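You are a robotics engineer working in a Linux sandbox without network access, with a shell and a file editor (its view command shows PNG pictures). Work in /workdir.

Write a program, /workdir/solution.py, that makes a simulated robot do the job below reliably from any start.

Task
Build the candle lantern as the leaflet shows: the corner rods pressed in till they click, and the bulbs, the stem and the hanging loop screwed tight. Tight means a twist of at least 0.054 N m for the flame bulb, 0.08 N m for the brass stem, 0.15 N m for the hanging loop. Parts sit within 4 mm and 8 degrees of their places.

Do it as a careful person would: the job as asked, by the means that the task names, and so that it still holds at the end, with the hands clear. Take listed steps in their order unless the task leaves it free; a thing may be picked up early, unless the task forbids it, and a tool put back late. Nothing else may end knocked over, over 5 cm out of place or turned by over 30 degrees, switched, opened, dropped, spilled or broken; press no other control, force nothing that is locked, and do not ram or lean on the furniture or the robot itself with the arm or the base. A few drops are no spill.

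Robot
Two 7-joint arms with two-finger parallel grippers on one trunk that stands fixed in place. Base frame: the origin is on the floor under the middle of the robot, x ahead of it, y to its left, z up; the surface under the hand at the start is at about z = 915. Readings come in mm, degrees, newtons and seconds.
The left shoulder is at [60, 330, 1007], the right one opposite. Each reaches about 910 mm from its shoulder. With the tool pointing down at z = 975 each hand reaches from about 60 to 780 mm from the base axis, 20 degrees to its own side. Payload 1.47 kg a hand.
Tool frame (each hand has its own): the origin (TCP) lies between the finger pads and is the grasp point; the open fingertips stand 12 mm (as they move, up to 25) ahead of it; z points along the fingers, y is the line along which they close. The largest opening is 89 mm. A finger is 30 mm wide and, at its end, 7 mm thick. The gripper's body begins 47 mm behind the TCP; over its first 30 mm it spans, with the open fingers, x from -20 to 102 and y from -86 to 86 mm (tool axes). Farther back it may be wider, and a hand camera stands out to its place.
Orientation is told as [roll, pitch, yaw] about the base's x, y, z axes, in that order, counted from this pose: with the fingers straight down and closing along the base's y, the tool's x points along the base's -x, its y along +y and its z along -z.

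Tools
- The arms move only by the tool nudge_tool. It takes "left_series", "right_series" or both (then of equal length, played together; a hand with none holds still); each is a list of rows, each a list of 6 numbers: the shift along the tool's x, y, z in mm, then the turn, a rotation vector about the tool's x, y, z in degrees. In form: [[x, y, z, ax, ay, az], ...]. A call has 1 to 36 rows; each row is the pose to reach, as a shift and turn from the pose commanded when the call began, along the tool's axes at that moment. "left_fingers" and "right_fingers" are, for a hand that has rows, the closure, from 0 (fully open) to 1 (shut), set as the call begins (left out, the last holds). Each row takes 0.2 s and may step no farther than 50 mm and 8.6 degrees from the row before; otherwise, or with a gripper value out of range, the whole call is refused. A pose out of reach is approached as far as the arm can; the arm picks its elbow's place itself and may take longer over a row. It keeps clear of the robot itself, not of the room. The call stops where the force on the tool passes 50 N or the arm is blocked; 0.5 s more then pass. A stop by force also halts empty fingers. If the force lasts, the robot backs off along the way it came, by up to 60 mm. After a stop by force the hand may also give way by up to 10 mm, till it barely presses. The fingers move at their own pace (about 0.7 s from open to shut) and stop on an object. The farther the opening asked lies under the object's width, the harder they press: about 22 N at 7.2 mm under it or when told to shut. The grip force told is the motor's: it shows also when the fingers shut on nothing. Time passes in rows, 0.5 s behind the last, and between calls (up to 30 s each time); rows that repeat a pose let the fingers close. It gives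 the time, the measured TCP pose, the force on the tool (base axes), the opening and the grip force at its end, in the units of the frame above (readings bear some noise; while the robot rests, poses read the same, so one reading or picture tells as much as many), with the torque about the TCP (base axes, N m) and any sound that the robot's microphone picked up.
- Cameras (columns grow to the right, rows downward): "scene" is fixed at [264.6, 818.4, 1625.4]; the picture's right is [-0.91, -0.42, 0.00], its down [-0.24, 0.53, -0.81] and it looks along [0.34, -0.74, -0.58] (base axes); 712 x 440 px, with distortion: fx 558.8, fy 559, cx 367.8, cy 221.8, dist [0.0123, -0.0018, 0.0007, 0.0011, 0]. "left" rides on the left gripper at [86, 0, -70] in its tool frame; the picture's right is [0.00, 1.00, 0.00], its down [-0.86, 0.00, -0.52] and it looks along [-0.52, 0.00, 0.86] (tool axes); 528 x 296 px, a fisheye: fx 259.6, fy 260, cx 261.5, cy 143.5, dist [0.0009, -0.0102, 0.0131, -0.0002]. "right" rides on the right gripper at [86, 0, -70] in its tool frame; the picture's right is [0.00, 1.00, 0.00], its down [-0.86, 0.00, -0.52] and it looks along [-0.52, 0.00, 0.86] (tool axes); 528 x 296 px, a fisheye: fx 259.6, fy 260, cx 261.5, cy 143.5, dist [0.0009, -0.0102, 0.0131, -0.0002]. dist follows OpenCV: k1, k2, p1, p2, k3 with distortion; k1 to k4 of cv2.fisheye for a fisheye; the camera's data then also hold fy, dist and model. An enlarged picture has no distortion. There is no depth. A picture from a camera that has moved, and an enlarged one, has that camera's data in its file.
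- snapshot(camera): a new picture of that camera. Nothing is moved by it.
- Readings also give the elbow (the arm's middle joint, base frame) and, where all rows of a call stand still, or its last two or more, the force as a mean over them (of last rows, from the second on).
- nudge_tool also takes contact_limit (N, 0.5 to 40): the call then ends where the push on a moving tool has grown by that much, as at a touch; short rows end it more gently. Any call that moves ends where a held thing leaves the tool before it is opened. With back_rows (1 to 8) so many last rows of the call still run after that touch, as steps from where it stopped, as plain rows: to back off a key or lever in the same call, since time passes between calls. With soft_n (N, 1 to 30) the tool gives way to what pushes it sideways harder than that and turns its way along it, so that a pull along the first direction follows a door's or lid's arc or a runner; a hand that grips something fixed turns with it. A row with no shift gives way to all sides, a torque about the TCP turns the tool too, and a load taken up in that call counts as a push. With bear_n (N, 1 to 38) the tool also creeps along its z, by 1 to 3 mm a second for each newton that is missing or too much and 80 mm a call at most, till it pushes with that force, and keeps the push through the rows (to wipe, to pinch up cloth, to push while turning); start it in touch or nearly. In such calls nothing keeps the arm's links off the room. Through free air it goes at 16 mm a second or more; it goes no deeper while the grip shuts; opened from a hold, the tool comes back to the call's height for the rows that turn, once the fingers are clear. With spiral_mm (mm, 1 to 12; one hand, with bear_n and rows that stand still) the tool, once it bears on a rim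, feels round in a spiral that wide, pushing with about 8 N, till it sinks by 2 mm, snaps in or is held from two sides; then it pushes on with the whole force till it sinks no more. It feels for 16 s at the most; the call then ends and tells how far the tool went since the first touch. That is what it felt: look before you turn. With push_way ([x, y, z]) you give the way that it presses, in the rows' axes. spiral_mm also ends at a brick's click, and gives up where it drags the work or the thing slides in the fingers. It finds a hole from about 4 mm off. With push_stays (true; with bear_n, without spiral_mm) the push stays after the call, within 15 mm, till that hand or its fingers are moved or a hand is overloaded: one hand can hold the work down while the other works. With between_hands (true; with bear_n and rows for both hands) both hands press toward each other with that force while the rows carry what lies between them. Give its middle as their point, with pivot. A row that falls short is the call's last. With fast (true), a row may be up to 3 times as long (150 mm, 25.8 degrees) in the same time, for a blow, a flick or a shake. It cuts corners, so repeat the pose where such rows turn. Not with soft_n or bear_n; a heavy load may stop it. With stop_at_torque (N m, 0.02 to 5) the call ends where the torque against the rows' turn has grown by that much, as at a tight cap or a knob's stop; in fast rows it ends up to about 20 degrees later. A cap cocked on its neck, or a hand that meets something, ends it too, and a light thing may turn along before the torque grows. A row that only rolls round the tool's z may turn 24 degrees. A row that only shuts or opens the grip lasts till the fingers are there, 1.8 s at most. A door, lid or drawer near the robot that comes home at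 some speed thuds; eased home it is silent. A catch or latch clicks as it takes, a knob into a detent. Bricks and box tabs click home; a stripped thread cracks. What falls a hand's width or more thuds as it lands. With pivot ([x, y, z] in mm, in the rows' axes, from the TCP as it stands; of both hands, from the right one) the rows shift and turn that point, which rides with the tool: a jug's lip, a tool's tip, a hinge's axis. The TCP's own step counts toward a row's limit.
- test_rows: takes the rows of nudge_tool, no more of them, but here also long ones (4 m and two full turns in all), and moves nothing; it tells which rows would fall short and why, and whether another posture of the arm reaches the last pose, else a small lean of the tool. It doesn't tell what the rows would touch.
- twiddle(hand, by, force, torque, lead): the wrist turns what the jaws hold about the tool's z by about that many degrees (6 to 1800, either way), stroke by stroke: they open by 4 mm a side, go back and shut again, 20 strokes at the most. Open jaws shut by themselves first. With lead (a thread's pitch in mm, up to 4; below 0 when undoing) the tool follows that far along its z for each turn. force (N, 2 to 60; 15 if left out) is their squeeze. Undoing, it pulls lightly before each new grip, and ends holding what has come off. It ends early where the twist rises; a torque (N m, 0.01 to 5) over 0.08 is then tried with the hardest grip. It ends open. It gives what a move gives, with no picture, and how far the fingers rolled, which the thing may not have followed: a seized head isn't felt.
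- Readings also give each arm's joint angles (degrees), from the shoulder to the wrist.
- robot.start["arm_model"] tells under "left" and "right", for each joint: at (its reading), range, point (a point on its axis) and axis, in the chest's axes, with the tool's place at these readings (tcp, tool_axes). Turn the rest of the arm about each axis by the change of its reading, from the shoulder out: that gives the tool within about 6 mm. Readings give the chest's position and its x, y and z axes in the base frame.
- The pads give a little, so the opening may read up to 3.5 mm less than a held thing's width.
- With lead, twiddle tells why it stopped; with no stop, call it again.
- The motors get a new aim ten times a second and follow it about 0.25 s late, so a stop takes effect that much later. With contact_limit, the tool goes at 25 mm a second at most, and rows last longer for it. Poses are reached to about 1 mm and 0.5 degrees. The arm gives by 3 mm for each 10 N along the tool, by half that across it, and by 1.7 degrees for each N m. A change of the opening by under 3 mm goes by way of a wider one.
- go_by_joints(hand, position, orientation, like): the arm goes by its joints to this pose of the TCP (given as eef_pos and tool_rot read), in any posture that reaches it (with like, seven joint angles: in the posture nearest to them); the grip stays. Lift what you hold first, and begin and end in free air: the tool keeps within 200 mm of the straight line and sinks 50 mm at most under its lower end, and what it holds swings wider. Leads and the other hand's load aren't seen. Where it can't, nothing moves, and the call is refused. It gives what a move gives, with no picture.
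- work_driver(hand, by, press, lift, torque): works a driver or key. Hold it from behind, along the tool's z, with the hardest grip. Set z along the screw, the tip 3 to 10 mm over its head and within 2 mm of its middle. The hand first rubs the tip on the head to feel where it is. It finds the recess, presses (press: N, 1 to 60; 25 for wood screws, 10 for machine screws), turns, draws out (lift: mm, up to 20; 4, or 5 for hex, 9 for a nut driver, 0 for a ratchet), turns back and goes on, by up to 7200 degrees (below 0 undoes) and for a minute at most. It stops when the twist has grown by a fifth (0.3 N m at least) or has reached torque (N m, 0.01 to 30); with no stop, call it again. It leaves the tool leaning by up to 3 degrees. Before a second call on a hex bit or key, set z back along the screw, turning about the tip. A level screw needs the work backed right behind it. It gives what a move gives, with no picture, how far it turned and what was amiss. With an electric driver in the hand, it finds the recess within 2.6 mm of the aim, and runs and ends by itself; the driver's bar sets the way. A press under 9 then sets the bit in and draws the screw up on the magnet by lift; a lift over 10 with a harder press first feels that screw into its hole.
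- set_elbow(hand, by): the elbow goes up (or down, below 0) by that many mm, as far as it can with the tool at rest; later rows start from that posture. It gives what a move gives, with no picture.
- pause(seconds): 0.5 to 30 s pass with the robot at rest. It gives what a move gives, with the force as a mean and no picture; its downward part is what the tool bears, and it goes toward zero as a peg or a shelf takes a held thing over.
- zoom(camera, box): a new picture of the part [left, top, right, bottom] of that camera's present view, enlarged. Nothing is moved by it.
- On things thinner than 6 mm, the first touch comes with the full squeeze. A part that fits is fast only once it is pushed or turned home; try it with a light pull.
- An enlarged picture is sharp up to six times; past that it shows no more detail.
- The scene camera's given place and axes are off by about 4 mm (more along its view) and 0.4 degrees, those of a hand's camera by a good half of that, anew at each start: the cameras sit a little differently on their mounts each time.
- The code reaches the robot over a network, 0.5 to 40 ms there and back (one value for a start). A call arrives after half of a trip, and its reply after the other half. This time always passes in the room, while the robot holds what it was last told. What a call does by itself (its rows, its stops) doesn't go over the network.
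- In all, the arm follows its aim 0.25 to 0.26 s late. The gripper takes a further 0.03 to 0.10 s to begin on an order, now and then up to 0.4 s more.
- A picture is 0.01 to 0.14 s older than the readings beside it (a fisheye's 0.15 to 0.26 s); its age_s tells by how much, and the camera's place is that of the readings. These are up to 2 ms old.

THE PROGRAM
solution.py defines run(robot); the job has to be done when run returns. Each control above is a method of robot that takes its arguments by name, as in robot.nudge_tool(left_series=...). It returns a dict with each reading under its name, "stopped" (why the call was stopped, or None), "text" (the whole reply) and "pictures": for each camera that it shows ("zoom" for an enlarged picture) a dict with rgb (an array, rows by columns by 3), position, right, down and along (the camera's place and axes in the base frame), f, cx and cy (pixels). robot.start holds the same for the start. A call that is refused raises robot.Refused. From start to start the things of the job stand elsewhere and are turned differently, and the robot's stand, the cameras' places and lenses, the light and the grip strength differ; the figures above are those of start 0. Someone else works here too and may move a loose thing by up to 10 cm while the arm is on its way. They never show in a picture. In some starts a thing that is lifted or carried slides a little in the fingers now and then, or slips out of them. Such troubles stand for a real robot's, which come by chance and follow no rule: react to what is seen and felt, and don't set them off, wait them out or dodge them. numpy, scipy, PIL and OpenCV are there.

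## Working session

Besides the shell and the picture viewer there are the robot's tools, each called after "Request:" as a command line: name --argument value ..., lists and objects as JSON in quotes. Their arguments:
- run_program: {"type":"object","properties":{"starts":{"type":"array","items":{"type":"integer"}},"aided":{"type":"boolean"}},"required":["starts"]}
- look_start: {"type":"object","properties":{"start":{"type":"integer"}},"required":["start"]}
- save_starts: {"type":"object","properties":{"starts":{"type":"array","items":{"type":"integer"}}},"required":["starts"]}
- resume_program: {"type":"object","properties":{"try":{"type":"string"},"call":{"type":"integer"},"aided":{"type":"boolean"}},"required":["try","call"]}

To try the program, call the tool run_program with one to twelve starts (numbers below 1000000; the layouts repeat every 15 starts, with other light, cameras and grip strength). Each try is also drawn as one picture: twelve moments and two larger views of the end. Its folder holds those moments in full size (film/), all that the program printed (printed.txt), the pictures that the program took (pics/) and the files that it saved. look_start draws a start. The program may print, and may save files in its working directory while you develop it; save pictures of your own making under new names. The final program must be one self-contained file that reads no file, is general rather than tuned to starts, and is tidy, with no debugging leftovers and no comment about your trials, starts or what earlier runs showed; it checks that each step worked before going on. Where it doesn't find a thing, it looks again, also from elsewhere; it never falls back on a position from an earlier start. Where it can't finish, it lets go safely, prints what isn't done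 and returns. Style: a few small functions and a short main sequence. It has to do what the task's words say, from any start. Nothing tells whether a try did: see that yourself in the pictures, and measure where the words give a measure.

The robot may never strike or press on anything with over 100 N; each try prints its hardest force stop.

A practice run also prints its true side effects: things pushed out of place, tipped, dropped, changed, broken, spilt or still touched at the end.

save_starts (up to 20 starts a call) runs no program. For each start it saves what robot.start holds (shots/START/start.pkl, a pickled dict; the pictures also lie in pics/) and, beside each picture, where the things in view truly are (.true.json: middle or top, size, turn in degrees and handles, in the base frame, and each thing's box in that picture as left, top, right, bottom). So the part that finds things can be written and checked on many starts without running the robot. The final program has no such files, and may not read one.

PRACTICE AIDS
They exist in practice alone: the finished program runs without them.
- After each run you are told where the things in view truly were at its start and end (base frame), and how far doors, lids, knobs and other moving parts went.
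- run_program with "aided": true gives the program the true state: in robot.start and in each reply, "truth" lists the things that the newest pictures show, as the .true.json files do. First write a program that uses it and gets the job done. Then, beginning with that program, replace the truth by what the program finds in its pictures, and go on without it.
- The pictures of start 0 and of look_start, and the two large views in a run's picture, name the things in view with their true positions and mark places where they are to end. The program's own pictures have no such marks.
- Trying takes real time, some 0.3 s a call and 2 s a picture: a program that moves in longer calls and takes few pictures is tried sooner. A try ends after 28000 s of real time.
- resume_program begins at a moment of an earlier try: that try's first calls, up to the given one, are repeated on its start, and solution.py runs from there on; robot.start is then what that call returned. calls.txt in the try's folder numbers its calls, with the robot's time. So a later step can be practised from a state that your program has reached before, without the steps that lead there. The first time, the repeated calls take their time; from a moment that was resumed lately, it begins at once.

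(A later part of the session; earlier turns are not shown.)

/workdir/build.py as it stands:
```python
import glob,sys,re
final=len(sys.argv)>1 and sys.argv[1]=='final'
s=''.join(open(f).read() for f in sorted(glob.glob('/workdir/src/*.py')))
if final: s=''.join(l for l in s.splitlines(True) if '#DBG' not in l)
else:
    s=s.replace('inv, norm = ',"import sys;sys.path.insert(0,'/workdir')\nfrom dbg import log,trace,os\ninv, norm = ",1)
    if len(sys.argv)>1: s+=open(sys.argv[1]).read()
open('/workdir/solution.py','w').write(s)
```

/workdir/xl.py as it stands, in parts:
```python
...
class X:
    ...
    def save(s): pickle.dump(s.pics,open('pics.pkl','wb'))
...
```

Request:
run_program --starts '[45,46,47,48,49,50,51,52]' --aided true

```text
start 45: the program ran to its end; ended at 469 s after 186 calls; force stops 0; side effects: none; picture: runs/029_start45/film.png
truly, at the start (base frame, mm): lantern base middle [600.0, 50.0, 951.0], turned -171.0 degrees; brass spacer middle [586.0, 245.0, 926.0], turned 155.0 degrees; candle arm cross middle [676.0, 362.0, 945.0], turned 72.0 degrees; candle sleeve middle [344.0, 124.0, 937.0], turned -101.0 degrees; candle sleeve middle [754.0, -149.0, 937.0], turned 163.0 degrees; candle sleeve middle [324.0, -123.0, 937.0], turned 28.0 degrees; candle sleeve middle [534.0, -293.0, 937.0], turned -87.0 degrees; arched top frame middle [440.0, 296.0, 945.0], turned -89.0 degrees; brass rosette middle [385.0, 61.0, 919.0], turned 153.0 degrees; flame bulb middle [389.0, 66.0, 934.0], turned 35.0 degrees; corner rod middle [596.0, -131.0, 1004.0], turned -174.0 degrees; flame bulb middle [491.0, -214.0, 944.0], turned -177.0 degrees; corner rod middle [601.0, -180.0, 1004.0], turned -174.0 degrees; flame bulb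 middle [413.0, -68.0, 944.0], turned -41.0 degrees; corner rod middle [606.0, -230.0, 1004.0], turned -174.0 degrees; flame bulb middle [469.0, 49.0, 944.0], turned -50.0 degrees
truly, at the end (base frame, mm): lantern base middle [537.0, 126.0, 951.0], turned 127.0 degrees; brass spacer middle [547.0, 154.0, 935.0], turned 76.0 degrees; candle arm cross middle [676.0, 362.0, 945.0], turned 72.0 degrees; candle sleeve middle [344.0, 124.0, 937.0], turned -101.0 degrees; candle sleeve middle [754.0, -149.0, 937.0], turned 163.0 degrees; candle sleeve middle [324.0, -123.0, 937.0], turned 28.0 degrees; candle sleeve middle [534.0, -293.0, 937.0], turned -87.0 degrees; arched top frame middle [440.0, 296.0, 945.0], turned -89.0 degrees; brass rosette middle [385.0, 61.0, 919.0], turned 153.0 degrees; flame bulb middle [389.0, 66.0, 934.0], turned 35.0 degrees; corner rod middle [596.0, -131.0, 1004.0], turned -174.0 degrees; flame bulb middle [491.0, -214.0, 944.0], turned -177.0 degrees; corner rod middle [601.0, -180.0, 1004.0], turned -174.0 degrees; flame bulb middle [413.0, -68.0, 944.0], turned -41.0 degrees; corner rod middle [606.0, -230.0, 1004.0], turned -174.0 degrees; flame bulb middle [469.0, 49.0, 944.0], turned -50.0 degrees
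Trying again: the spacer slipped out of the fingers.
Trying again: the spacer is not where it was.
Trying again: no hand can take the spacer to its place.
Trying again: no hand can take the spacer to its place.
Trying again: no hand can take the spacer to its place.
Trying again: no hand can take the spacer to its place.
Trying again: no hand can take the spacer to its place.
Gave up: no hand can take the spacer to its place. Not done: spacer, cross, sleeve, sleeve, sleeve, sleeve, bulb, bulb, bulb, bulb, rod, rod, rod, rod, stem, top frame, rosette, loop.

start 46: the program ran to its end; ended at 1572 s after 828 calls; force stops 0; side effects: none; picture: runs/029_start46/film.png
truly, at the start (base frame, mm): lantern base middle [616.0, 57.0, 951.0], turned 82.0 degrees; brass spacer middle [494.0, 198.0, 926.0], turned 133.0 degrees; candle arm cross middle [662.0, 321.0, 945.0], turned -59.0 degrees; candle sleeve middle [391.0, 33.0, 937.0], turned -101.0 degrees; candle sleeve middle [471.0, -57.0, 937.0], turned 62.0 degrees; candle sleeve middle [487.0, -128.0, 937.0], turned 65.0 degrees; candle sleeve middle [581.0, -360.0, 937.0], turned -158.0 degrees; arched top frame middle [433.0, 357.0, 945.0], turned 3.0 degrees; brass rosette middle [480.0, 30.0, 919.0], turned 2.0 degrees; flame bulb middle [390.0, -67.0, 944.0], turned 160.0 degrees; corner rod middle [697.0, -124.0, 1004.0], turned 178.0 degrees; flame bulb middle [338.0, -276.0, 944.0], turned -55.0 degrees; corner rod middle [696.0, -173.0, 1004.0], turned 178.0 degrees; flame bulb middle [507.0, -263.0, 944.0], turned -76.0 degrees; corner rod middle [695.0, -223.0, 1004.0], turned 178.0 degrees; flame bulb middle [489.0, -325.0, 944.0], turned -93.0 degrees
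truly, at the end (base frame, mm): lantern base middle [390.0, 136.0, 951.0], turned 93.0 degrees; brass spacer middle [391.0, 136.0, 935.0], turned 122.0 degrees; candle arm cross middle [391.0, 136.0, 976.0], turned -87.0 degrees; candle sleeve middle [345.0, 134.0, 983.0], turned -116.0 degrees; candle sleeve middle [389.0, 182.0, 983.0], turned 84.0 degrees; candle sleeve middle [436.0, 139.0, 983.0], turned 80.0 degrees; candle sleeve middle [393.0, 91.0, 983.0], turned -93.0 degrees; arched top frame middle [391.0, 136.0, 1111.0], turned 3.0 degrees; brass rosette middle [388.0, 136.0, 1158.0], turned -90.0 degrees; flame bulb middle [437.0, 139.0, 1024.0], turned -4.0 degrees; corner rod middle [453.0, 206.0, 1012.0], turned -135.0 degrees; flame bulb middle [345.0, 134.0, 1024.0], turned 146.0 degrees; corner rod middle [328.0, 66.0, 1012.0], turned -165.0 degrees; flame bulb middle [393.0, 90.0, 1024.0], turned 87.0 degrees; corner rod middle [460.0, 74.0, 1012.0], turned 165.0 degrees; flame bulb middle [389.0, 182.0, 1024.0], turned -134.0 degrees
Trying again: the cross slipped out of the fingers.
Trying again: the top frame slipped out of the fingers.
Trying again: the rosette slipped out of the fingers.
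Trying again: the rosette is not where it was.
Trying again: no rosette was found.
Trying again: no rosette was found.
Trying again: no rosette was found.
Trying again: no rosette was found.
Trying again: no rosette was found.
Gave up: no rosette was found. Not done: rosette, loop.

start 47: the program ran to its end; ended at 602 s after 305 calls; force stops 0; side effects: none; picture: runs/029_start47/film.png
truly, at the start (base frame, mm): lantern base middle [519.0, 130.0, 951.0], turned -144.0 degrees; brass spacer middle [744.0, 132.0, 926.0], turned 3.0 degrees; candle arm cross middle [663.0, 366.0, 945.0], turned 106.0 degrees; candle sleeve middle [758.0, -232.0, 937.0], turned -38.0 degrees; candle sleeve middle [667.0, 16.0, 937.0], turned 95.0 degrees; candle sleeve middle [770.0, -67.0, 937.0], turned -154.0 degrees; candle sleeve middle [355.0, -178.0, 937.0], turned -127.0 degrees; arched top frame middle [464.0, 378.0, 945.0], turned -74.0 degrees; brass rosette middle [686.0, 168.0, 919.0], turned -82.0 degrees; flame bulb middle [369.0, 7.0, 944.0], turned -75.0 degrees; corner rod middle [646.0, -83.0, 1004.0], turned 168.0 degrees; flame bulb middle [326.0, 167.0, 944.0], turned 143.0 degrees; corner rod middle [635.0, -132.0, 1004.0], turned 168.0 degrees; flame bulb middle [330.0, -93.0, 944.0], turned -63.0 degrees; corner rod middle [625.0, -181.0, 1004.0], turned 168.0 degrees; flame bulb middle [502.0, -170.0, 944.0], turned 97.0 degrees
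truly, at the end (base frame, mm): lantern base middle [519.0, 130.0, 951.0], turned -144.0 degrees; brass spacer middle [520.0, 130.0, 935.0], turned -31.0 degrees; candle arm cross middle [519.0, 130.0, 976.0], turned 36.0 degrees; candle sleeve middle [482.0, 103.0, 983.0], turned 5.0 degrees; candle sleeve middle [546.0, 93.0, 983.0], turned 100.0 degrees; candle sleeve middle [492.0, 167.0, 983.0], turned -121.0 degrees; candle sleeve middle [368.0, -214.0, 926.0], turned -158.0 degrees; arched top frame middle [464.0, 378.0, 945.0], turned -74.0 degrees; brass rosette middle [686.0, 168.0, 919.0], turned -82.0 degrees; flame bulb middle [369.0, 7.0, 944.0], turned -75.0 degrees; corner rod middle [646.0, -83.0, 1004.0], turned 168.0 degrees; flame bulb middle [326.0, 167.0, 944.0], turned 143.0 degrees; corner rod middle [635.0, -132.0, 1004.0], turned 168.0 degrees; flame bulb middle [330.0, -93.0, 944.0], turned -63.0 degrees; corner rod middle [625.0, -181.0, 1004.0], turned 168.0 degrees; flame bulb middle [502.0, -170.0, 944.0], turned 97.0 degrees
Trying again: the cross slipped out of the fingers.
Trying again: the sleeve slipped out of the fingers.
Trying again: the sleeve is not where it was.
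Trying again: no hand can take the sleeve to its place.
Trying again: no hand can take the sleeve to its place.
Trying again: no hand can take the sleeve to its place.
Trying again: no hand can take the sleeve to its place.
Trying again: no hand can take the sleeve to its place.
Trying again: no hand can take the sleeve to its place.
Trying again: no hand can take the sleeve to its place.
Gave up: no hand can take the sleeve to its place. Not done: sleeve, bulb, bulb, bulb, bulb, rod, rod, rod, rod, stem, top frame, rosette, loop.

start 48: the program ran to its end; ended at 1289 s after 622 calls; force stops 0; side effects: none; picture: runs/029_start48/film.png
truly, at the start (base frame, mm): lantern base middle [654.0, -26.0, 951.0], turned 67.0 degrees; brass spacer middle [506.0, 0.0, 926.0], turned 11.0 degrees; candle arm cross middle [664.0, 307.0, 945.0], turned -131.0 degrees; candle sleeve middle [698.0, -260.0, 937.0], turned -114.0 degrees; candle sleeve middle [403.0, -69.0, 937.0], turned -74.0 degrees; candle sleeve middle [520.0, -183.0, 937.0], turned 13.0 degrees; candle sleeve middle [331.0, -244.0, 937.0], turned -7.0 degrees; arched top frame middle [455.0, 290.0, 945.0], turned -99.0 degrees; brass rosette middle [518.0, -83.0, 919.0], turned 173.0 degrees; flame bulb middle [336.0, -364.0, 926.0], turned -79.0 degrees; corner rod middle [592.0, -205.0, 1004.0], turned 180.0 degrees; flame bulb middle [513.0, -264.0, 944.0], turned 168.0 degrees; corner rod middle [592.0, -255.0, 1004.0], turned 180.0 degrees; flame bulb middle [501.0, -369.0, 944.0], turned -60.0 degrees; corner rod middle [592.0, -305.0, 1004.0], turned 180.0 degrees; flame bulb middle [368.0, -162.0, 944.0], turned -81.0 degrees
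truly, at the end (base frame, mm): lantern base middle [430.0, 70.0, 951.0], turned 40.0 degrees; brass spacer middle [431.0, 70.0, 935.0], turned 6.0 degrees; candle arm cross middle [430.0, 70.0, 976.0], turned 130.0 degrees; candle sleeve middle [465.0, 99.0, 983.0], turned -86.0 degrees; candle sleeve middle [459.0, 34.0, 983.0], turned -70.0 degrees; candle sleeve middle [395.0, 40.0, 983.0], turned 52.0 degrees; candle sleeve middle [401.0, 105.0, 983.0], turned 23.0 degrees; arched top frame middle [462.0, 199.0, 954.0], turned -111.0 degrees; brass rosette middle [518.0, -83.0, 919.0], turned 173.0 degrees; flame bulb middle [394.0, 40.0, 1024.0], turned 39.0 degrees; corner rod middle [422.0, -23.0, 1012.0], turned 156.0 degrees; flame bulb middle [465.0, 99.0, 1024.0], turned 164.0 degrees; corner rod middle [337.0, 78.0, 1012.0], turned 178.0 degrees; flame bulb middle [400.0, 105.0, 1024.0], turned 38.0 degrees; corner rod middle [438.0, 163.0, 1012.0], turned -135.0 degrees; flame bulb middle [459.0, 34.0, 1024.0], turned 111.0 degrees
Trying again: the cross slipped out of the fingers.
Trying again: the cross is not where it was.
Trying again: the top frame slipped out of the fingers.
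Trying again: the top frame is not where it was.
Trying again: the top frame is not where it was.
Trying again: the top frame is not where it was.
Trying again: the top frame is not where it was.
Trying again: the top frame is not where it was.
Trying again: the top frame is not where it was.
Gave up: the top frame is not where it was. Not done: top frame, rosette, loop.

start 49: the program ran to its end; ended at 388 s after 221 calls; force stops 0; side effects: none; picture: runs/029_start49/film.png
truly, at the start (base frame, mm): lantern base middle [522.0, 114.0, 951.0], turned 168.0 degrees; brass spacer middle [604.0, 253.0, 926.0], turned -86.0 degrees; candle arm cross middle [614.0, 398.0, 945.0], turned -88.0 degrees; candle sleeve middle [482.0, 259.0, 937.0], turned -160.0 degrees; candle sleeve middle [346.0, -26.0, 937.0], turned -31.0 degrees; candle sleeve middle [371.0, 95.0, 937.0], turned -177.0 degrees; candle sleeve middle [755.0, -180.0, 937.0], turned -163.0 degrees; arched top frame middle [420.0, 412.0, 945.0], turned -140.0 degrees; brass rosette middle [332.0, 218.0, 919.0], turned 140.0 degrees; flame bulb middle [713.0, 78.0, 944.0], turned -175.0 degrees; corner rod middle [631.0, -52.0, 1004.0], turned 180.0 degrees; flame bulb middle [305.0, 97.0, 944.0], turned 147.0 degrees; corner rod middle [630.0, -102.0, 1004.0], turned 180.0 degrees; flame bulb middle [324.0, -113.0, 944.0], turned 94.0 degrees; corner rod middle [630.0, -152.0, 1004.0], turned 180.0 degrees; flame bulb middle [529.0, -104.0, 944.0], turned 23.0 degrees
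truly, at the end (base frame, mm): lantern base middle [522.0, 114.0, 951.0], turned 168.0 degrees; brass spacer middle [522.0, 113.0, 935.0], turned -94.0 degrees; candle arm cross middle [563.0, 206.0, 952.0], turned -58.0 degrees; candle sleeve middle [482.0, 259.0, 937.0], turned -160.0 degrees; candle sleeve middle [346.0, -26.0, 937.0], turned -31.0 degrees; candle sleeve middle [371.0, 95.0, 937.0], turned -177.0 degrees; candle sleeve middle [755.0, -180.0, 937.0], turned -163.0 degrees; arched top frame middle [420.0, 412.0, 945.0], turned -140.0 degrees; brass rosette middle [332.0, 218.0, 919.0], turned 140.0 degrees; flame bulb middle [713.0, 78.0, 944.0], turned -175.0 degrees; corner rod middle [631.0, -52.0, 1004.0], turned 180.0 degrees; flame bulb middle [305.0, 97.0, 944.0], turned 147.0 degrees; corner rod middle [630.0, -102.0, 1004.0], turned 180.0 degrees; flame bulb middle [324.0, -113.0, 944.0], turned 94.0 degrees; corner rod middle [630.0, -152.0, 1004.0], turned 180.0 degrees; flame bulb middle [529.0, -104.0, 944.0], turned 23.0 degrees
Trying again: the cross slipped out of the fingers.
Trying again: the cross is not where it was.
Trying again: the cross is not where it was.
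Trying again: the cross is not where it was.
Trying again: the cross is not where it was.
Trying again: the cross is not where it was.
Trying again: the cross is not where it was.
Gave up: the cross is not where it was. Not done: cross, sleeve, sleeve, sleeve, sleeve, bulb, bulb, bulb, bulb, rod, rod, rod, rod, stem, top frame, rosette, loop.

start 50: the program ran to its end; ended at 1354 s after 672 calls; force stops 0; side effects: none; picture: runs/029_start50/film.png
truly, at the start (base frame, mm): lantern base middle [530.0, 119.0, 951.0], turned -89.0 degrees; brass spacer middle [669.0, 151.0, 926.0], turned 139.0 degrees; candle arm cross middle [670.0, 373.0, 945.0], turned 10.0 degrees; candle sleeve middle [390.0, -265.0, 937.0], turned -44.0 degrees; candle sleeve middle [482.0, -118.0, 937.0], turned 132.0 degrees; candle sleeve middle [704.0, 42.0, 937.0], turned 100.0 degrees; candle sleeve middle [328.0, -197.0, 937.0], turned -96.0 degrees; arched top frame middle [501.0, 368.0, 945.0], turned 93.0 degrees; brass rosette middle [362.0, 188.0, 919.0], turned 143.0 degrees; flame bulb middle [385.0, 251.0, 944.0], turned -154.0 degrees; corner rod middle [599.0, -36.0, 1004.0], turned -171.0 degrees; flame bulb middle [532.0, -224.0, 944.0], turned -25.0 degrees; corner rod middle [607.0, -85.0, 1004.0], turned -171.0 degrees; flame bulb middle [418.0, 14.0, 944.0], turned -64.0 degrees; corner rod middle [615.0, -135.0, 1004.0], turned -171.0 degrees; flame bulb middle [328.0, -6.0, 944.0], turned -101.0 degrees
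truly, at the end (base frame, mm): lantern base middle [529.0, 119.0, 951.0], turned -89.0 degrees; brass spacer middle [529.0, 120.0, 935.0], turned -111.0 degrees; candle arm cross middle [529.0, 119.0, 976.0], turned 1.0 degrees; candle sleeve middle [484.0, 118.0, 983.0], turned -7.0 degrees; candle sleeve middle [528.0, 164.0, 983.0], turned 122.0 degrees; candle sleeve middle [575.0, 120.0, 983.0], turned 115.0 degrees; candle sleeve middle [531.0, 73.0, 983.0], turned 7.0 degrees; arched top frame middle [530.0, 119.0, 1111.0], turned 91.0 degrees; brass rosette middle [529.0, 119.0, 1145.0], turned 171.0 degrees; flame bulb middle [483.0, 118.0, 1024.0], turned 62.0 degrees; corner rod middle [595.0, 186.0, 1012.0], turned -143.0 degrees; flame bulb middle [575.0, 120.0, 1024.0], turned 127.0 degrees; corner rod middle [596.0, 54.0, 1012.0], turned 171.0 degrees; flame bulb middle [528.0, 165.0, 1024.0], turned -147.0 degrees; corner rod middle [463.0, 184.0, 1012.0], turned -178.0 degrees; flame bulb middle [530.0, 73.0, 1024.0], turned 152.0 degrees
Trying again: the spacer slipped out of the fingers.
Trying again: the sleeve slipped out of the fingers.
Trying again: the bulb slipped out of the fingers.
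Trying again: the stem slipped out of the fingers.
Trying again: the top frame slipped out of the fingers.
The lantern is built.

start 51: the program ran to its end; ended at 1407 s after 744 calls; force stops 0; side effects: none; picture: runs/029_start51/film.png
truly, at the start (base frame, mm): lantern base middle [542.0, 40.0, 951.0], turned -89.0 degrees; brass spacer middle [693.0, -36.0, 926.0], turned 93.0 degrees; candle arm cross middle [631.0, 358.0, 945.0], turned 170.0 degrees; candle sleeve middle [582.0, -79.0, 937.0], turned 35.0 degrees; candle sleeve middle [753.0, -11.0, 937.0], turned -5.0 degrees; candle sleeve middle [509.0, -197.0, 937.0], turned 96.0 degrees; candle sleeve middle [583.0, -204.0, 937.0], turned -136.0 degrees; arched top frame middle [436.0, 288.0, 945.0], turned 167.0 degrees; brass rosette middle [397.0, 156.0, 919.0], turned 178.0 degrees; flame bulb middle [478.0, 184.0, 926.0], turned 97.0 degrees; corner rod middle [651.0, -151.0, 1004.0], turned -179.0 degrees; flame bulb middle [296.0, 62.0, 944.0], turned -144.0 degrees; corner rod middle [652.0, -201.0, 1004.0], turned -179.0 degrees; flame bulb middle [535.0, -88.0, 944.0], turned 179.0 degrees; corner rod middle [652.0, -251.0, 1004.0], turned -179.0 degrees; flame bulb middle [582.0, -289.0, 944.0], turned -143.0 degrees
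truly, at the end (base frame, mm): lantern base middle [485.0, 36.0, 951.0], turned -88.0 degrees; brass spacer middle [485.0, 36.0, 935.0], turned 161.0 degrees; candle arm cross middle [485.0, 35.0, 976.0], turned 91.0 degrees; candle sleeve middle [440.0, 34.0, 983.0], turned 62.0 degrees; candle sleeve middle [531.0, 36.0, 983.0], turned -14.0 degrees; candle sleeve middle [484.0, 81.0, 983.0], turned 128.0 degrees; candle sleeve middle [487.0, -10.0, 983.0], turned 104.0 degrees; arched top frame middle [486.0, 36.0, 1111.0], turned -178.0 degrees; brass rosette middle [485.0, 36.0, 1145.0], turned -129.0 degrees; flame bulb middle [484.0, 81.0, 1024.0], turned -127.0 degrees; corner rod middle [549.0, 104.0, 1012.0], turned -131.0 degrees; flame bulb middle [487.0, -11.0, 1024.0], turned 37.0 degrees; corner rod middle [421.0, -32.0, 1012.0], turned 153.0 degrees; flame bulb middle [531.0, 36.0, 1024.0], turned 16.0 degrees; corner rod middle [553.0, -28.0, 1012.0], turned 153.0 degrees; flame bulb middle [439.0, 34.0, 1024.0], turned -149.0 degrees
Trying again: the spacer slipped out of the fingers.
Trying again: the cross slipped out of the fingers.
Trying again: the top frame slipped out of the fingers.
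The lantern is built.

start 52: the program ran to its end; ended at 1405 s after 737 calls; force stops 0; side effects: none; picture: runs/029_start52/film.png
truly, at the start (base frame, mm): lantern base middle [622.0, 30.0, 951.0], turned -80.0 degrees; brass spacer middle [343.0, 177.0, 926.0], turned -87.0 degrees; candle arm cross middle [681.0, 252.0, 945.0], turned -162.0 degrees; candle sleeve middle [540.0, -357.0, 937.0], turned 35.0 degrees; candle sleeve middle [423.0, -11.0, 937.0], turned -160.0 degrees; candle sleeve middle [492.0, -132.0, 937.0], turned -10.0 degrees; candle sleeve middle [457.0, -360.0, 937.0], turned -24.0 degrees; arched top frame middle [450.0, 349.0, 945.0], turned 163.0 degrees; brass rosette middle [453.0, 140.0, 919.0], turned -94.0 degrees; flame bulb middle [340.0, -149.0, 944.0], turned -43.0 degrees; corner rod middle [640.0, -125.0, 1004.0], turned 180.0 degrees; flame bulb middle [544.0, -97.0, 944.0], turned 19.0 degrees; corner rod middle [640.0, -175.0, 1004.0], turned 180.0 degrees; flame bulb middle [354.0, -47.0, 944.0], turned 165.0 degrees; corner rod middle [640.0, -225.0, 1004.0], turned 180.0 degrees; flame bulb middle [721.0, -260.0, 944.0], turned 81.0 degrees
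truly, at the end (base frame, mm): lantern base middle [510.0, 40.0, 951.0], turned -161.0 degrees; brass spacer middle [510.0, 40.0, 935.0], turned -40.0 degrees; candle arm cross middle [510.0, 40.0, 976.0], turned 107.0 degrees; candle sleeve middle [467.0, 26.0, 983.0], turned 77.0 degrees; candle sleeve middle [524.0, -4.0, 983.0], turned -142.0 degrees; candle sleeve middle [554.0, 54.0, 983.0], turned 10.0 degrees; candle sleeve middle [497.0, 84.0, 983.0], turned 17.0 degrees; arched top frame middle [511.0, 40.0, 1111.0], turned 109.0 degrees; brass rosette middle [509.0, 40.0, 1145.0], turned -108.0 degrees; flame bulb middle [524.0, -4.0, 1024.0], turned 106.0 degrees; corner rod middle [551.0, 123.0, 1012.0], turned -149.0 degrees; flame bulb middle [554.0, 54.0, 1024.0], turned -112.0 degrees; corner rod middle [594.0, -2.0, 1012.0], turned 154.0 degrees; flame bulb middle [466.0, 27.0, 1024.0], turned 30.0 degrees; corner rod middle [426.0, 81.0, 1012.0], turned 172.0 degrees; flame bulb middle [497.0, 84.0, 1024.0], turned -5.0 degrees
Trying again: the cross slipped out of the fingers.
Trying again: the top frame slipped out of the fingers.
Trying again: the loop slipped out of the fingers.
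The lantern is built.
```

```bash
cd /workdir; for s in 45 46 47 48 49 50 51 52; do echo "== $s"; grep -A7 TESTDROP runs/029_start$s/log.txt | grep "TESTDROP\|inspect\|small\|large\|locate\|plan" | cut -c1-170; done
```

```text
== 45
== 46
123 217s TESTDROP cross hover <392.0,135.9,91.9 y3.3 l0.2> [[[391 136 976] 0]]
130 226s inspect cross <391.0,135.7,31.3 y3.3 l0.1> 31.3 0.86
131 230s plan cross 28.7 left 0 0 <391.0,135.7,31.3 y3.3 l0.1>
133 235s locate cross <390.9,135.8,31.3 y3.3 l0.1> 0.85 [-0.06 0.16]
446 1012s TESTDROP top hover <389.3,136.8,227.0 y3.2 l0.3> [[[390 136 1111] 0]]
453 1021s inspect top frame <389.8,135.9,166.3 y3.1 l0.1> 166 0.76
453 1021s plan top frame 32 left 0 0 <389.8,135.9,166.3 y3.1 l0.1>
455 1030s locate top frame <390.0,135.9,166.3 y3.1 l0.1> 0.74 [0.13 -0.07]
481 1067s TESTDROP rosette hover <389.2,136.5,265.6 y-101.8 l0.8> [[[388 136 1158] 37]]
488 1077s inspect rosette <388.0,136.5,239.1 y-100.9 l3.1> 238.2 0.39
488 1077s plan rosette 27.3 left 75 6 <505.4,-184.7,0.0 y-119.4 l0.0>
490 1082s locate rosette <503.6,-197.0,0.0 y-119.6 l0.0> 0 [-1.76 -12.3]
504 1106s small []
== 47
99 179s TESTDROP cross lift <662.7,367.5,44.9 y16.0 l0.1> [[[664 369 945] 0]]
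101 181s plan cross 28.8 left 0 0 <662.8,366.7,0.0 y16.0 l0.0>
103 184s locate cross <664.5,368.5,0.0 y14.4 l0.0> 0.74 [1.7 1.86]
129 221s TESTDROP sleeve lift <353.8,-178.8,45.7 y1.0 l0.0> [[[758 -232 937] 0] [[667 16 937] 0] [[770 -67 937] 0] [[368 -214 926] 90]]
131 223s plan sleeve 30 right 30 0 <354.2,-178.0,0.0 y1.0 l0.0>
133 227s locate sleeve <367.9,-173.4,0.0 y-0.8 l0.0> 0.11 [13.7 4.6]
140 240s small [[sleeve 1.38 368 -214 90]]
144 250s inspect sleeve <360.2,-193.4,11.8 y134.1 l90.8> 0.2 0.82
== 48
126 224s TESTDROP cross 0.5 <545.5,188.0,98.2 y-40.8 l0.2> [[[552 187 946] 4]]
128 227s plan cross 28.6 left 0 0 <663.7,307.2,0.0 y-40.8 l0.0>
130 230s locate cross <653.5,319.6,0.0 y-32.1 l0.0> 0.03 [-10.2 12.4]
139 245s large cross 0.47 0.63 <551.2,187.6,0.0 y-40.5 l0.0>
532 1138s TESTDROP top 0.5 <441.5,181.5,228.8 y-10.2 l0.0> [[[463 199 954] 7]]
534 1140s plan top frame 32.1 left 0 0 <450.4,293.4,0.0 y-10.2 l0.0>
536 1144s locate top frame <461.8,297.7,0.0 y-0.7 l0.0> 0.1 [11.4 4.25]
543 1157s large top frame 0.51 0.45 <458.7,198.9,0.0 y-23.4 l0.0>
== 49
100 174s TESTDROP cross 0.8 <541.5,169.9,95.5 y1.5 l0.6> [[[563 206 952] 21]]
102 176s plan cross 28.9 left 0 0 <614.9,398.1,0.0 y1.6 l0.0>
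104 179s locate cross <604.3,391.2,0.0 y-8.9 l0.0> 0.04 [-10.6 -6.88]
111 192s large cross 0 0 None
146 244s large cross 0.36 0.39 <564.0,199.1,0.0 y28.8 l0.0>
== 50
58 125s TESTDROP spacer hover <529.2,118.3,93.5 y-59.0 l0.7> [[[529 119 935] 0]]
67 138s inspect spacer <528.7,119.4,8.7 y-58.0 l0.2> 8.7 0.96
68 141s plan spacer 28.8 left 45 0 <528.7,119.4,8.7 y-58.0 l0.2>
70 146s locate spacer <528.9,119.3,8.7 y-59.9 l0.2> 0.99 [0.25 -0.12]
114 212s TESTDROP sleeve hover <530.9,73.6,114.3 y46.2 l0.2> [[[390 -265 937] 0] [[482 -118 937] 0] [[704 42 937] 0] [[530 72 983] 0]]
121 221s inspect sleeve <529.8,71.9,46.5 y46.6 l0.2> 46.5 0.97
122 224s plan sleeve 29.3 left 225 0 <529.8,71.9,46.5 y46.6 l0.2>
124 227s locate sleeve <530.1,71.7,46.5 y47.2 l0.2> 0.92 [0.26 -0.18]
200 335s TESTDROP bulb hover <483.5,114.9,112.7 y30.4 l8.2> [[[385 251 944] 0] [[532 -224 944] 0] [[418 14 944] 0] [[484 118 1030] 0]]
207 344s inspect bulb <483.7,118.0,86.9 y33.2 l0.2> 86.9 0.92
208 346s plan bulb 31 left 255 0 <483.7,118.0,86.9 y33.2 l0.2>
210 349s locate bulb <484.1,117.8,86.9 y33.2 l0.2> 0.94 [0.39 -0.24]
347 789s TESTDROP rod hover <464.3,52.6,53.1 y-14.0 l0.1> [[[599 -36 1004] 0] [[607 -85 1004] 0] [[615 -135 1004] 0]]
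429 908s TESTDROP stem hover <540.2,129.0,126.1 y30.8 l5.8> []
441 926s inspect stem <537.3,126.1,61.0 y35.8 l0.7> 60.9 0.62
442 928s plan stem 31.9 left 255 0 <537.3,126.1,61.0 y35.8 l0.7>
446 933s locate stem <537.7,126.4,61.0 y60.2 l0.4> 0.74 [0.38 0.3]
== 51
113 198s TESTDROP spacer lift <693.5,-34.5,44.2 y-0.5 l0.0> [[[692 -33 926] 0]]
115 200s plan spacer 29.3 right 15 6 <692.9,-35.6,0.0 y-0.5 l0.0>
117 204s locate spacer <692.5,-33.1,0.0 y-1.3 l0.0> 0.96 [-0.45 2.48]
150 249s TESTDROP cross entry <485.9,35.0,78.6 y-88.2 l0.0> [[[486 35 976] 0]]
159 260s inspect cross <485.4,35.3,30.5 y-88.3 l0.1> 30.4 0.85
160 264s plan cross 28.6 left 90 0 <485.4,35.3,30.5 y-88.3 l0.1>
162 269s locate cross <485.6,35.2,30.5 y-88.3 l0.1> 0.83 [0.24 -0.2]
549 1111s TESTDROP top entry <485.1,36.2,211.5 y1.3 l0.4> [[[485 36 1111] 0]]
558 1121s inspect top frame <484.6,35.6,165.7 y1.8 l0.1> 165.5 0.74
559 1127s plan top frame 31.6 left 0 0 <484.6,35.6,165.7 y1.8 l0.1>
561 1131s locate top frame <485.0,35.6,165.7 y1.7 l0.1> 0.74 [0.32 -0.06]
== 52
141 254s TESTDROP cross lift <680.1,251.9,43.4 y17.6 l0.3> [[[681 252 945] 0]]
143 257s plan cross 28.7 left 0 0 <681.5,252.4,0.0 y17.7 l0.0>
147 261s locate cross <681.0,252.0,0.0 y17.3 l0.0> 0.84 [-0.46 -0.42]
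503 1079s TESTDROP top lift <451.1,350.2,45.0 y-16.6 l0.0> [[[451 350 945] 0]]
505 1081s plan top frame 31.7 left 0 0 <450.6,348.9,0.0 y-16.6 l0.0>
507 1083s locate top frame <451.4,349.9,0.0 y-16.6 l0.0> 0.65 [0.76 1.03]
544 1136s TESTDROP loop lift <545.8,274.2,45.2 y-94.2 l0.0> []
546 1139s plan loop 26.8 left 0 6 <545.2,274.3,0.0 y-94.2 l0.0>
548 1140s locate loop <545.7,274.4,0.0 y-94.8 l0.0> 0.95 [0.52 0.14]
```

```bash
cd /workdir; python3 - <<'E'
from PIL import Image
import glob
for s in (45,46,47,48,49): print(s,sorted(glob.glob(f'runs/029_start{s}/film/*'))[-3:])
E
head -c 300 solution.py; tail -5 solution.py
```

```text
45 ['runs/029_start45/film/09_311s.png', 'runs/029_start45/film/10_384s.png', 'runs/029_start45/film/11_469s.png']
46 ['runs/029_start46/film/09_1238s.png', 'runs/029_start46/film/10_1376s.png', 'runs/029_start46/film/11_1572s.png']
47 ['runs/029_start47/film/09_428s.png', 'runs/029_start47/film/10_508s.png', 'runs/029_start47/film/11_602s.png']
48 ['runs/029_start48/film/09_896s.png', 'runs/029_start48/film/10_1209s.png', 'runs/029_start48/film/11_1289s.png']
49 ['runs/029_start49/film/09_285s.png', 'runs/029_start49/film/10_336s.png', 'runs/029_start49/film/11_388s.png']
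"""Builds the candle lantern of the leaflet with two arms. Lengths are in mm, angles in degrees, poses 4 x 4 matrices."""
import functools
import itertools
import re
from dataclasses import dataclass

import cv2
import numpy as np
from scipy import ndimage
from scipy.spatial.transform import Rotatio        hand.settle(shift(z=entry+8)@goal,5);drop(hand,'entry')
    return _lower(hand,goal,entry,feel)
def run(robot):
    c=[t for t in robot.start['truth'] if t['name'].endswith('base')][0]['centre']
    PLAN.update(PLANS[min(PLANS,key=lambda k:norm(np.subtract(k,c[:2])))]);log('PLAN',PLAN);_run(robot)
```

```bash
cd /workdir; python3 build.py final; sed -n '/plan spacer/,$p' runs/029_start45/log.txt | cut -c1-200 | head -30; grep -n "top frame" runs/029_start50/log.txt | cut -c1-170; sed -n '/TESTDROP sleeve/,$p' runs/029_start47/log.txt | grep "room\|plan\|inspect\|TROUB" | cut -c1-150 | tail -12; python3 - <<'E'
from PIL import Image
import glob,numpy as np
ims=[]
for s,pat in ((45,'o*_inspect.jpg'),(46,'o488_inspect.jpg'),(48,'o*_locate.jpg'),(47,'o*_inspect.jpg')):
    f=sorted(glob.glob(f'runs/029_start{s}/'+pat))[-1 if s!=45 else 1];print(f);ims.append(Image.open(f).resize((400,400)))
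W=Image.new('RGB',(1600,400))
for k,i in enumerate(ims): W.paste(i,(400*k,0))
W.save('v/a.png')
E
```

```text
66 140s plan spacer 32.4 left 30 0 <585.9,245.2,0.0 y0.5 l0.0>
68 146s locate spacer <586.2,245.5,0.0 y1.6 l0.0> 0.95 [0.3 0.35]
70 148s  at grasp -3 [-0.6 -0.1 -0.1]
73 151s took spacer left 0 o 29 g 25 [-0.38 -0.27 29.9]
75 156s    ! nudge_tool stopped in row 14 (left hand): the held thing left the tool; the commanded pose is now the measured one
81 165s inspect spacer <549.9,114.3,61.6 y-83.2 l0.1> 61.6 0.23
81 165s TROUBLE the spacer slipped out of the fingers
82 167s room spacer 32.4 131.3
82 167s plan spacer 32.4 left 30 0 <586.2,245.5,0.0 y1.6 l0.0>
84 173s locate spacer <579.6,236.9,0.0 y2.2 l0.0> 0.1 [-6.57 -8.6]
84 173s TROUBLE the spacer is not where it was
91 185s small [[spacer 1.36 543 153 0]]
91 185s room spacer -1 36.9
91 185s plan spacer -1 None 0 0 None
91 185s TROUBLE no hand can take the spacer to its place
100 221s small [[spacer 1.38 544 156 0]]
100 221s room spacer -1 39.6
100 221s plan spacer -1 None 0 0 None
100 221s TROUBLE no hand can take the spacer to its place
109 258s small [[spacer 1.42 546 149 0]]
109 258s room spacer -1 35
109 258s plan spacer -1 None 0 0 None
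109 258s TROUBLE no hand can take the spacer to its place
118 295s small [[spacer 1.07 551 153 0]]
124 306s inspect spacer <541.8,152.0,0.0 y-2.5 l0.0> 0 0.23
161 360s small [[spacer 1.36 543 150 0]]
161 360s room spacer -1 35.3
161 360s plan spacer -1 None 0 0 None
161 360s TROUBLE no hand can take the spacer to its place
173 402s small [[spacer 1.42 547 148 0]]
8:45 77s large top frame 0.56 0.74 <500.2,368.0,0.0 y2.9 l0.0>
214:476 1066s room top frame 31.9 251.1
215:476 1066s plan top frame 31.9 left 0 0 <500.2,368.0,0.0 y2.9 l0.0>
216:478 1069s locate top frame <501.5,368.0,0.0 y2.8 l0.0> 0.67 [1.34 -0.01]
218:481 1073s took top frame left 0 o 28.2 g 26.3 [0.12 -0.04 77.3]
219:482 1074s TROUBLE the top frame slipped out of the fingers
221:483 1075s room top frame 31.9 251
222:483 1075s plan top frame 31.9 left 0 0 <501.5,368.0,0.0 y2.8 l0.0>
223:485 1077s locate top frame <499.2,364.2,0.0 y3.6 l0.0> 0.67 [-2.32 -3.79]
225:488 1080s took top frame left 0 o 27.8 g 25.5 [-0.47 0.42 77.9]
226:492 1085s load top frame [-0.03 -0 -0.02 0.01 0.33 0] 0.73 <529.6,117.7,225.9 y1.3 l0.3>
229:497 1093s check top frame [0.25 0.5 0.52 0.11 0.33 0.03] 0.74
269 521s inspect sleeve <376.4,-234.3,10.7 y168.0 l89.3> -0.2 0.81
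269 521s room sleeve -1 379.8
269 521s plan sleeve -1 None 0 0 None
269 521s TROUBLE no hand can take the sleeve to its place
284 556s inspect sleeve <360.2,-193.4,11.3 y167.8 l90.8> -0.3 0.81
284 556s room sleeve -1 379.8
284 556s plan sleeve -1 None 0 0 None
284 556s TROUBLE no hand can take the sleeve to its place
299 590s inspect sleeve <376.5,-234.3,11.0 y160.9 l89.3> 0 0.83
299 590s room sleeve -1 379.7
299 590s plan sleeve -1 None 0 0 None
299 590s TROUBLE no hand can take the sleeve to its place
runs/029_start45/o081_inspect.jpg
runs/029_start46/o488_inspect.jpg
runs/029_start48/o618_locate.jpg
runs/029_start47/o299_inspect.jpg
```

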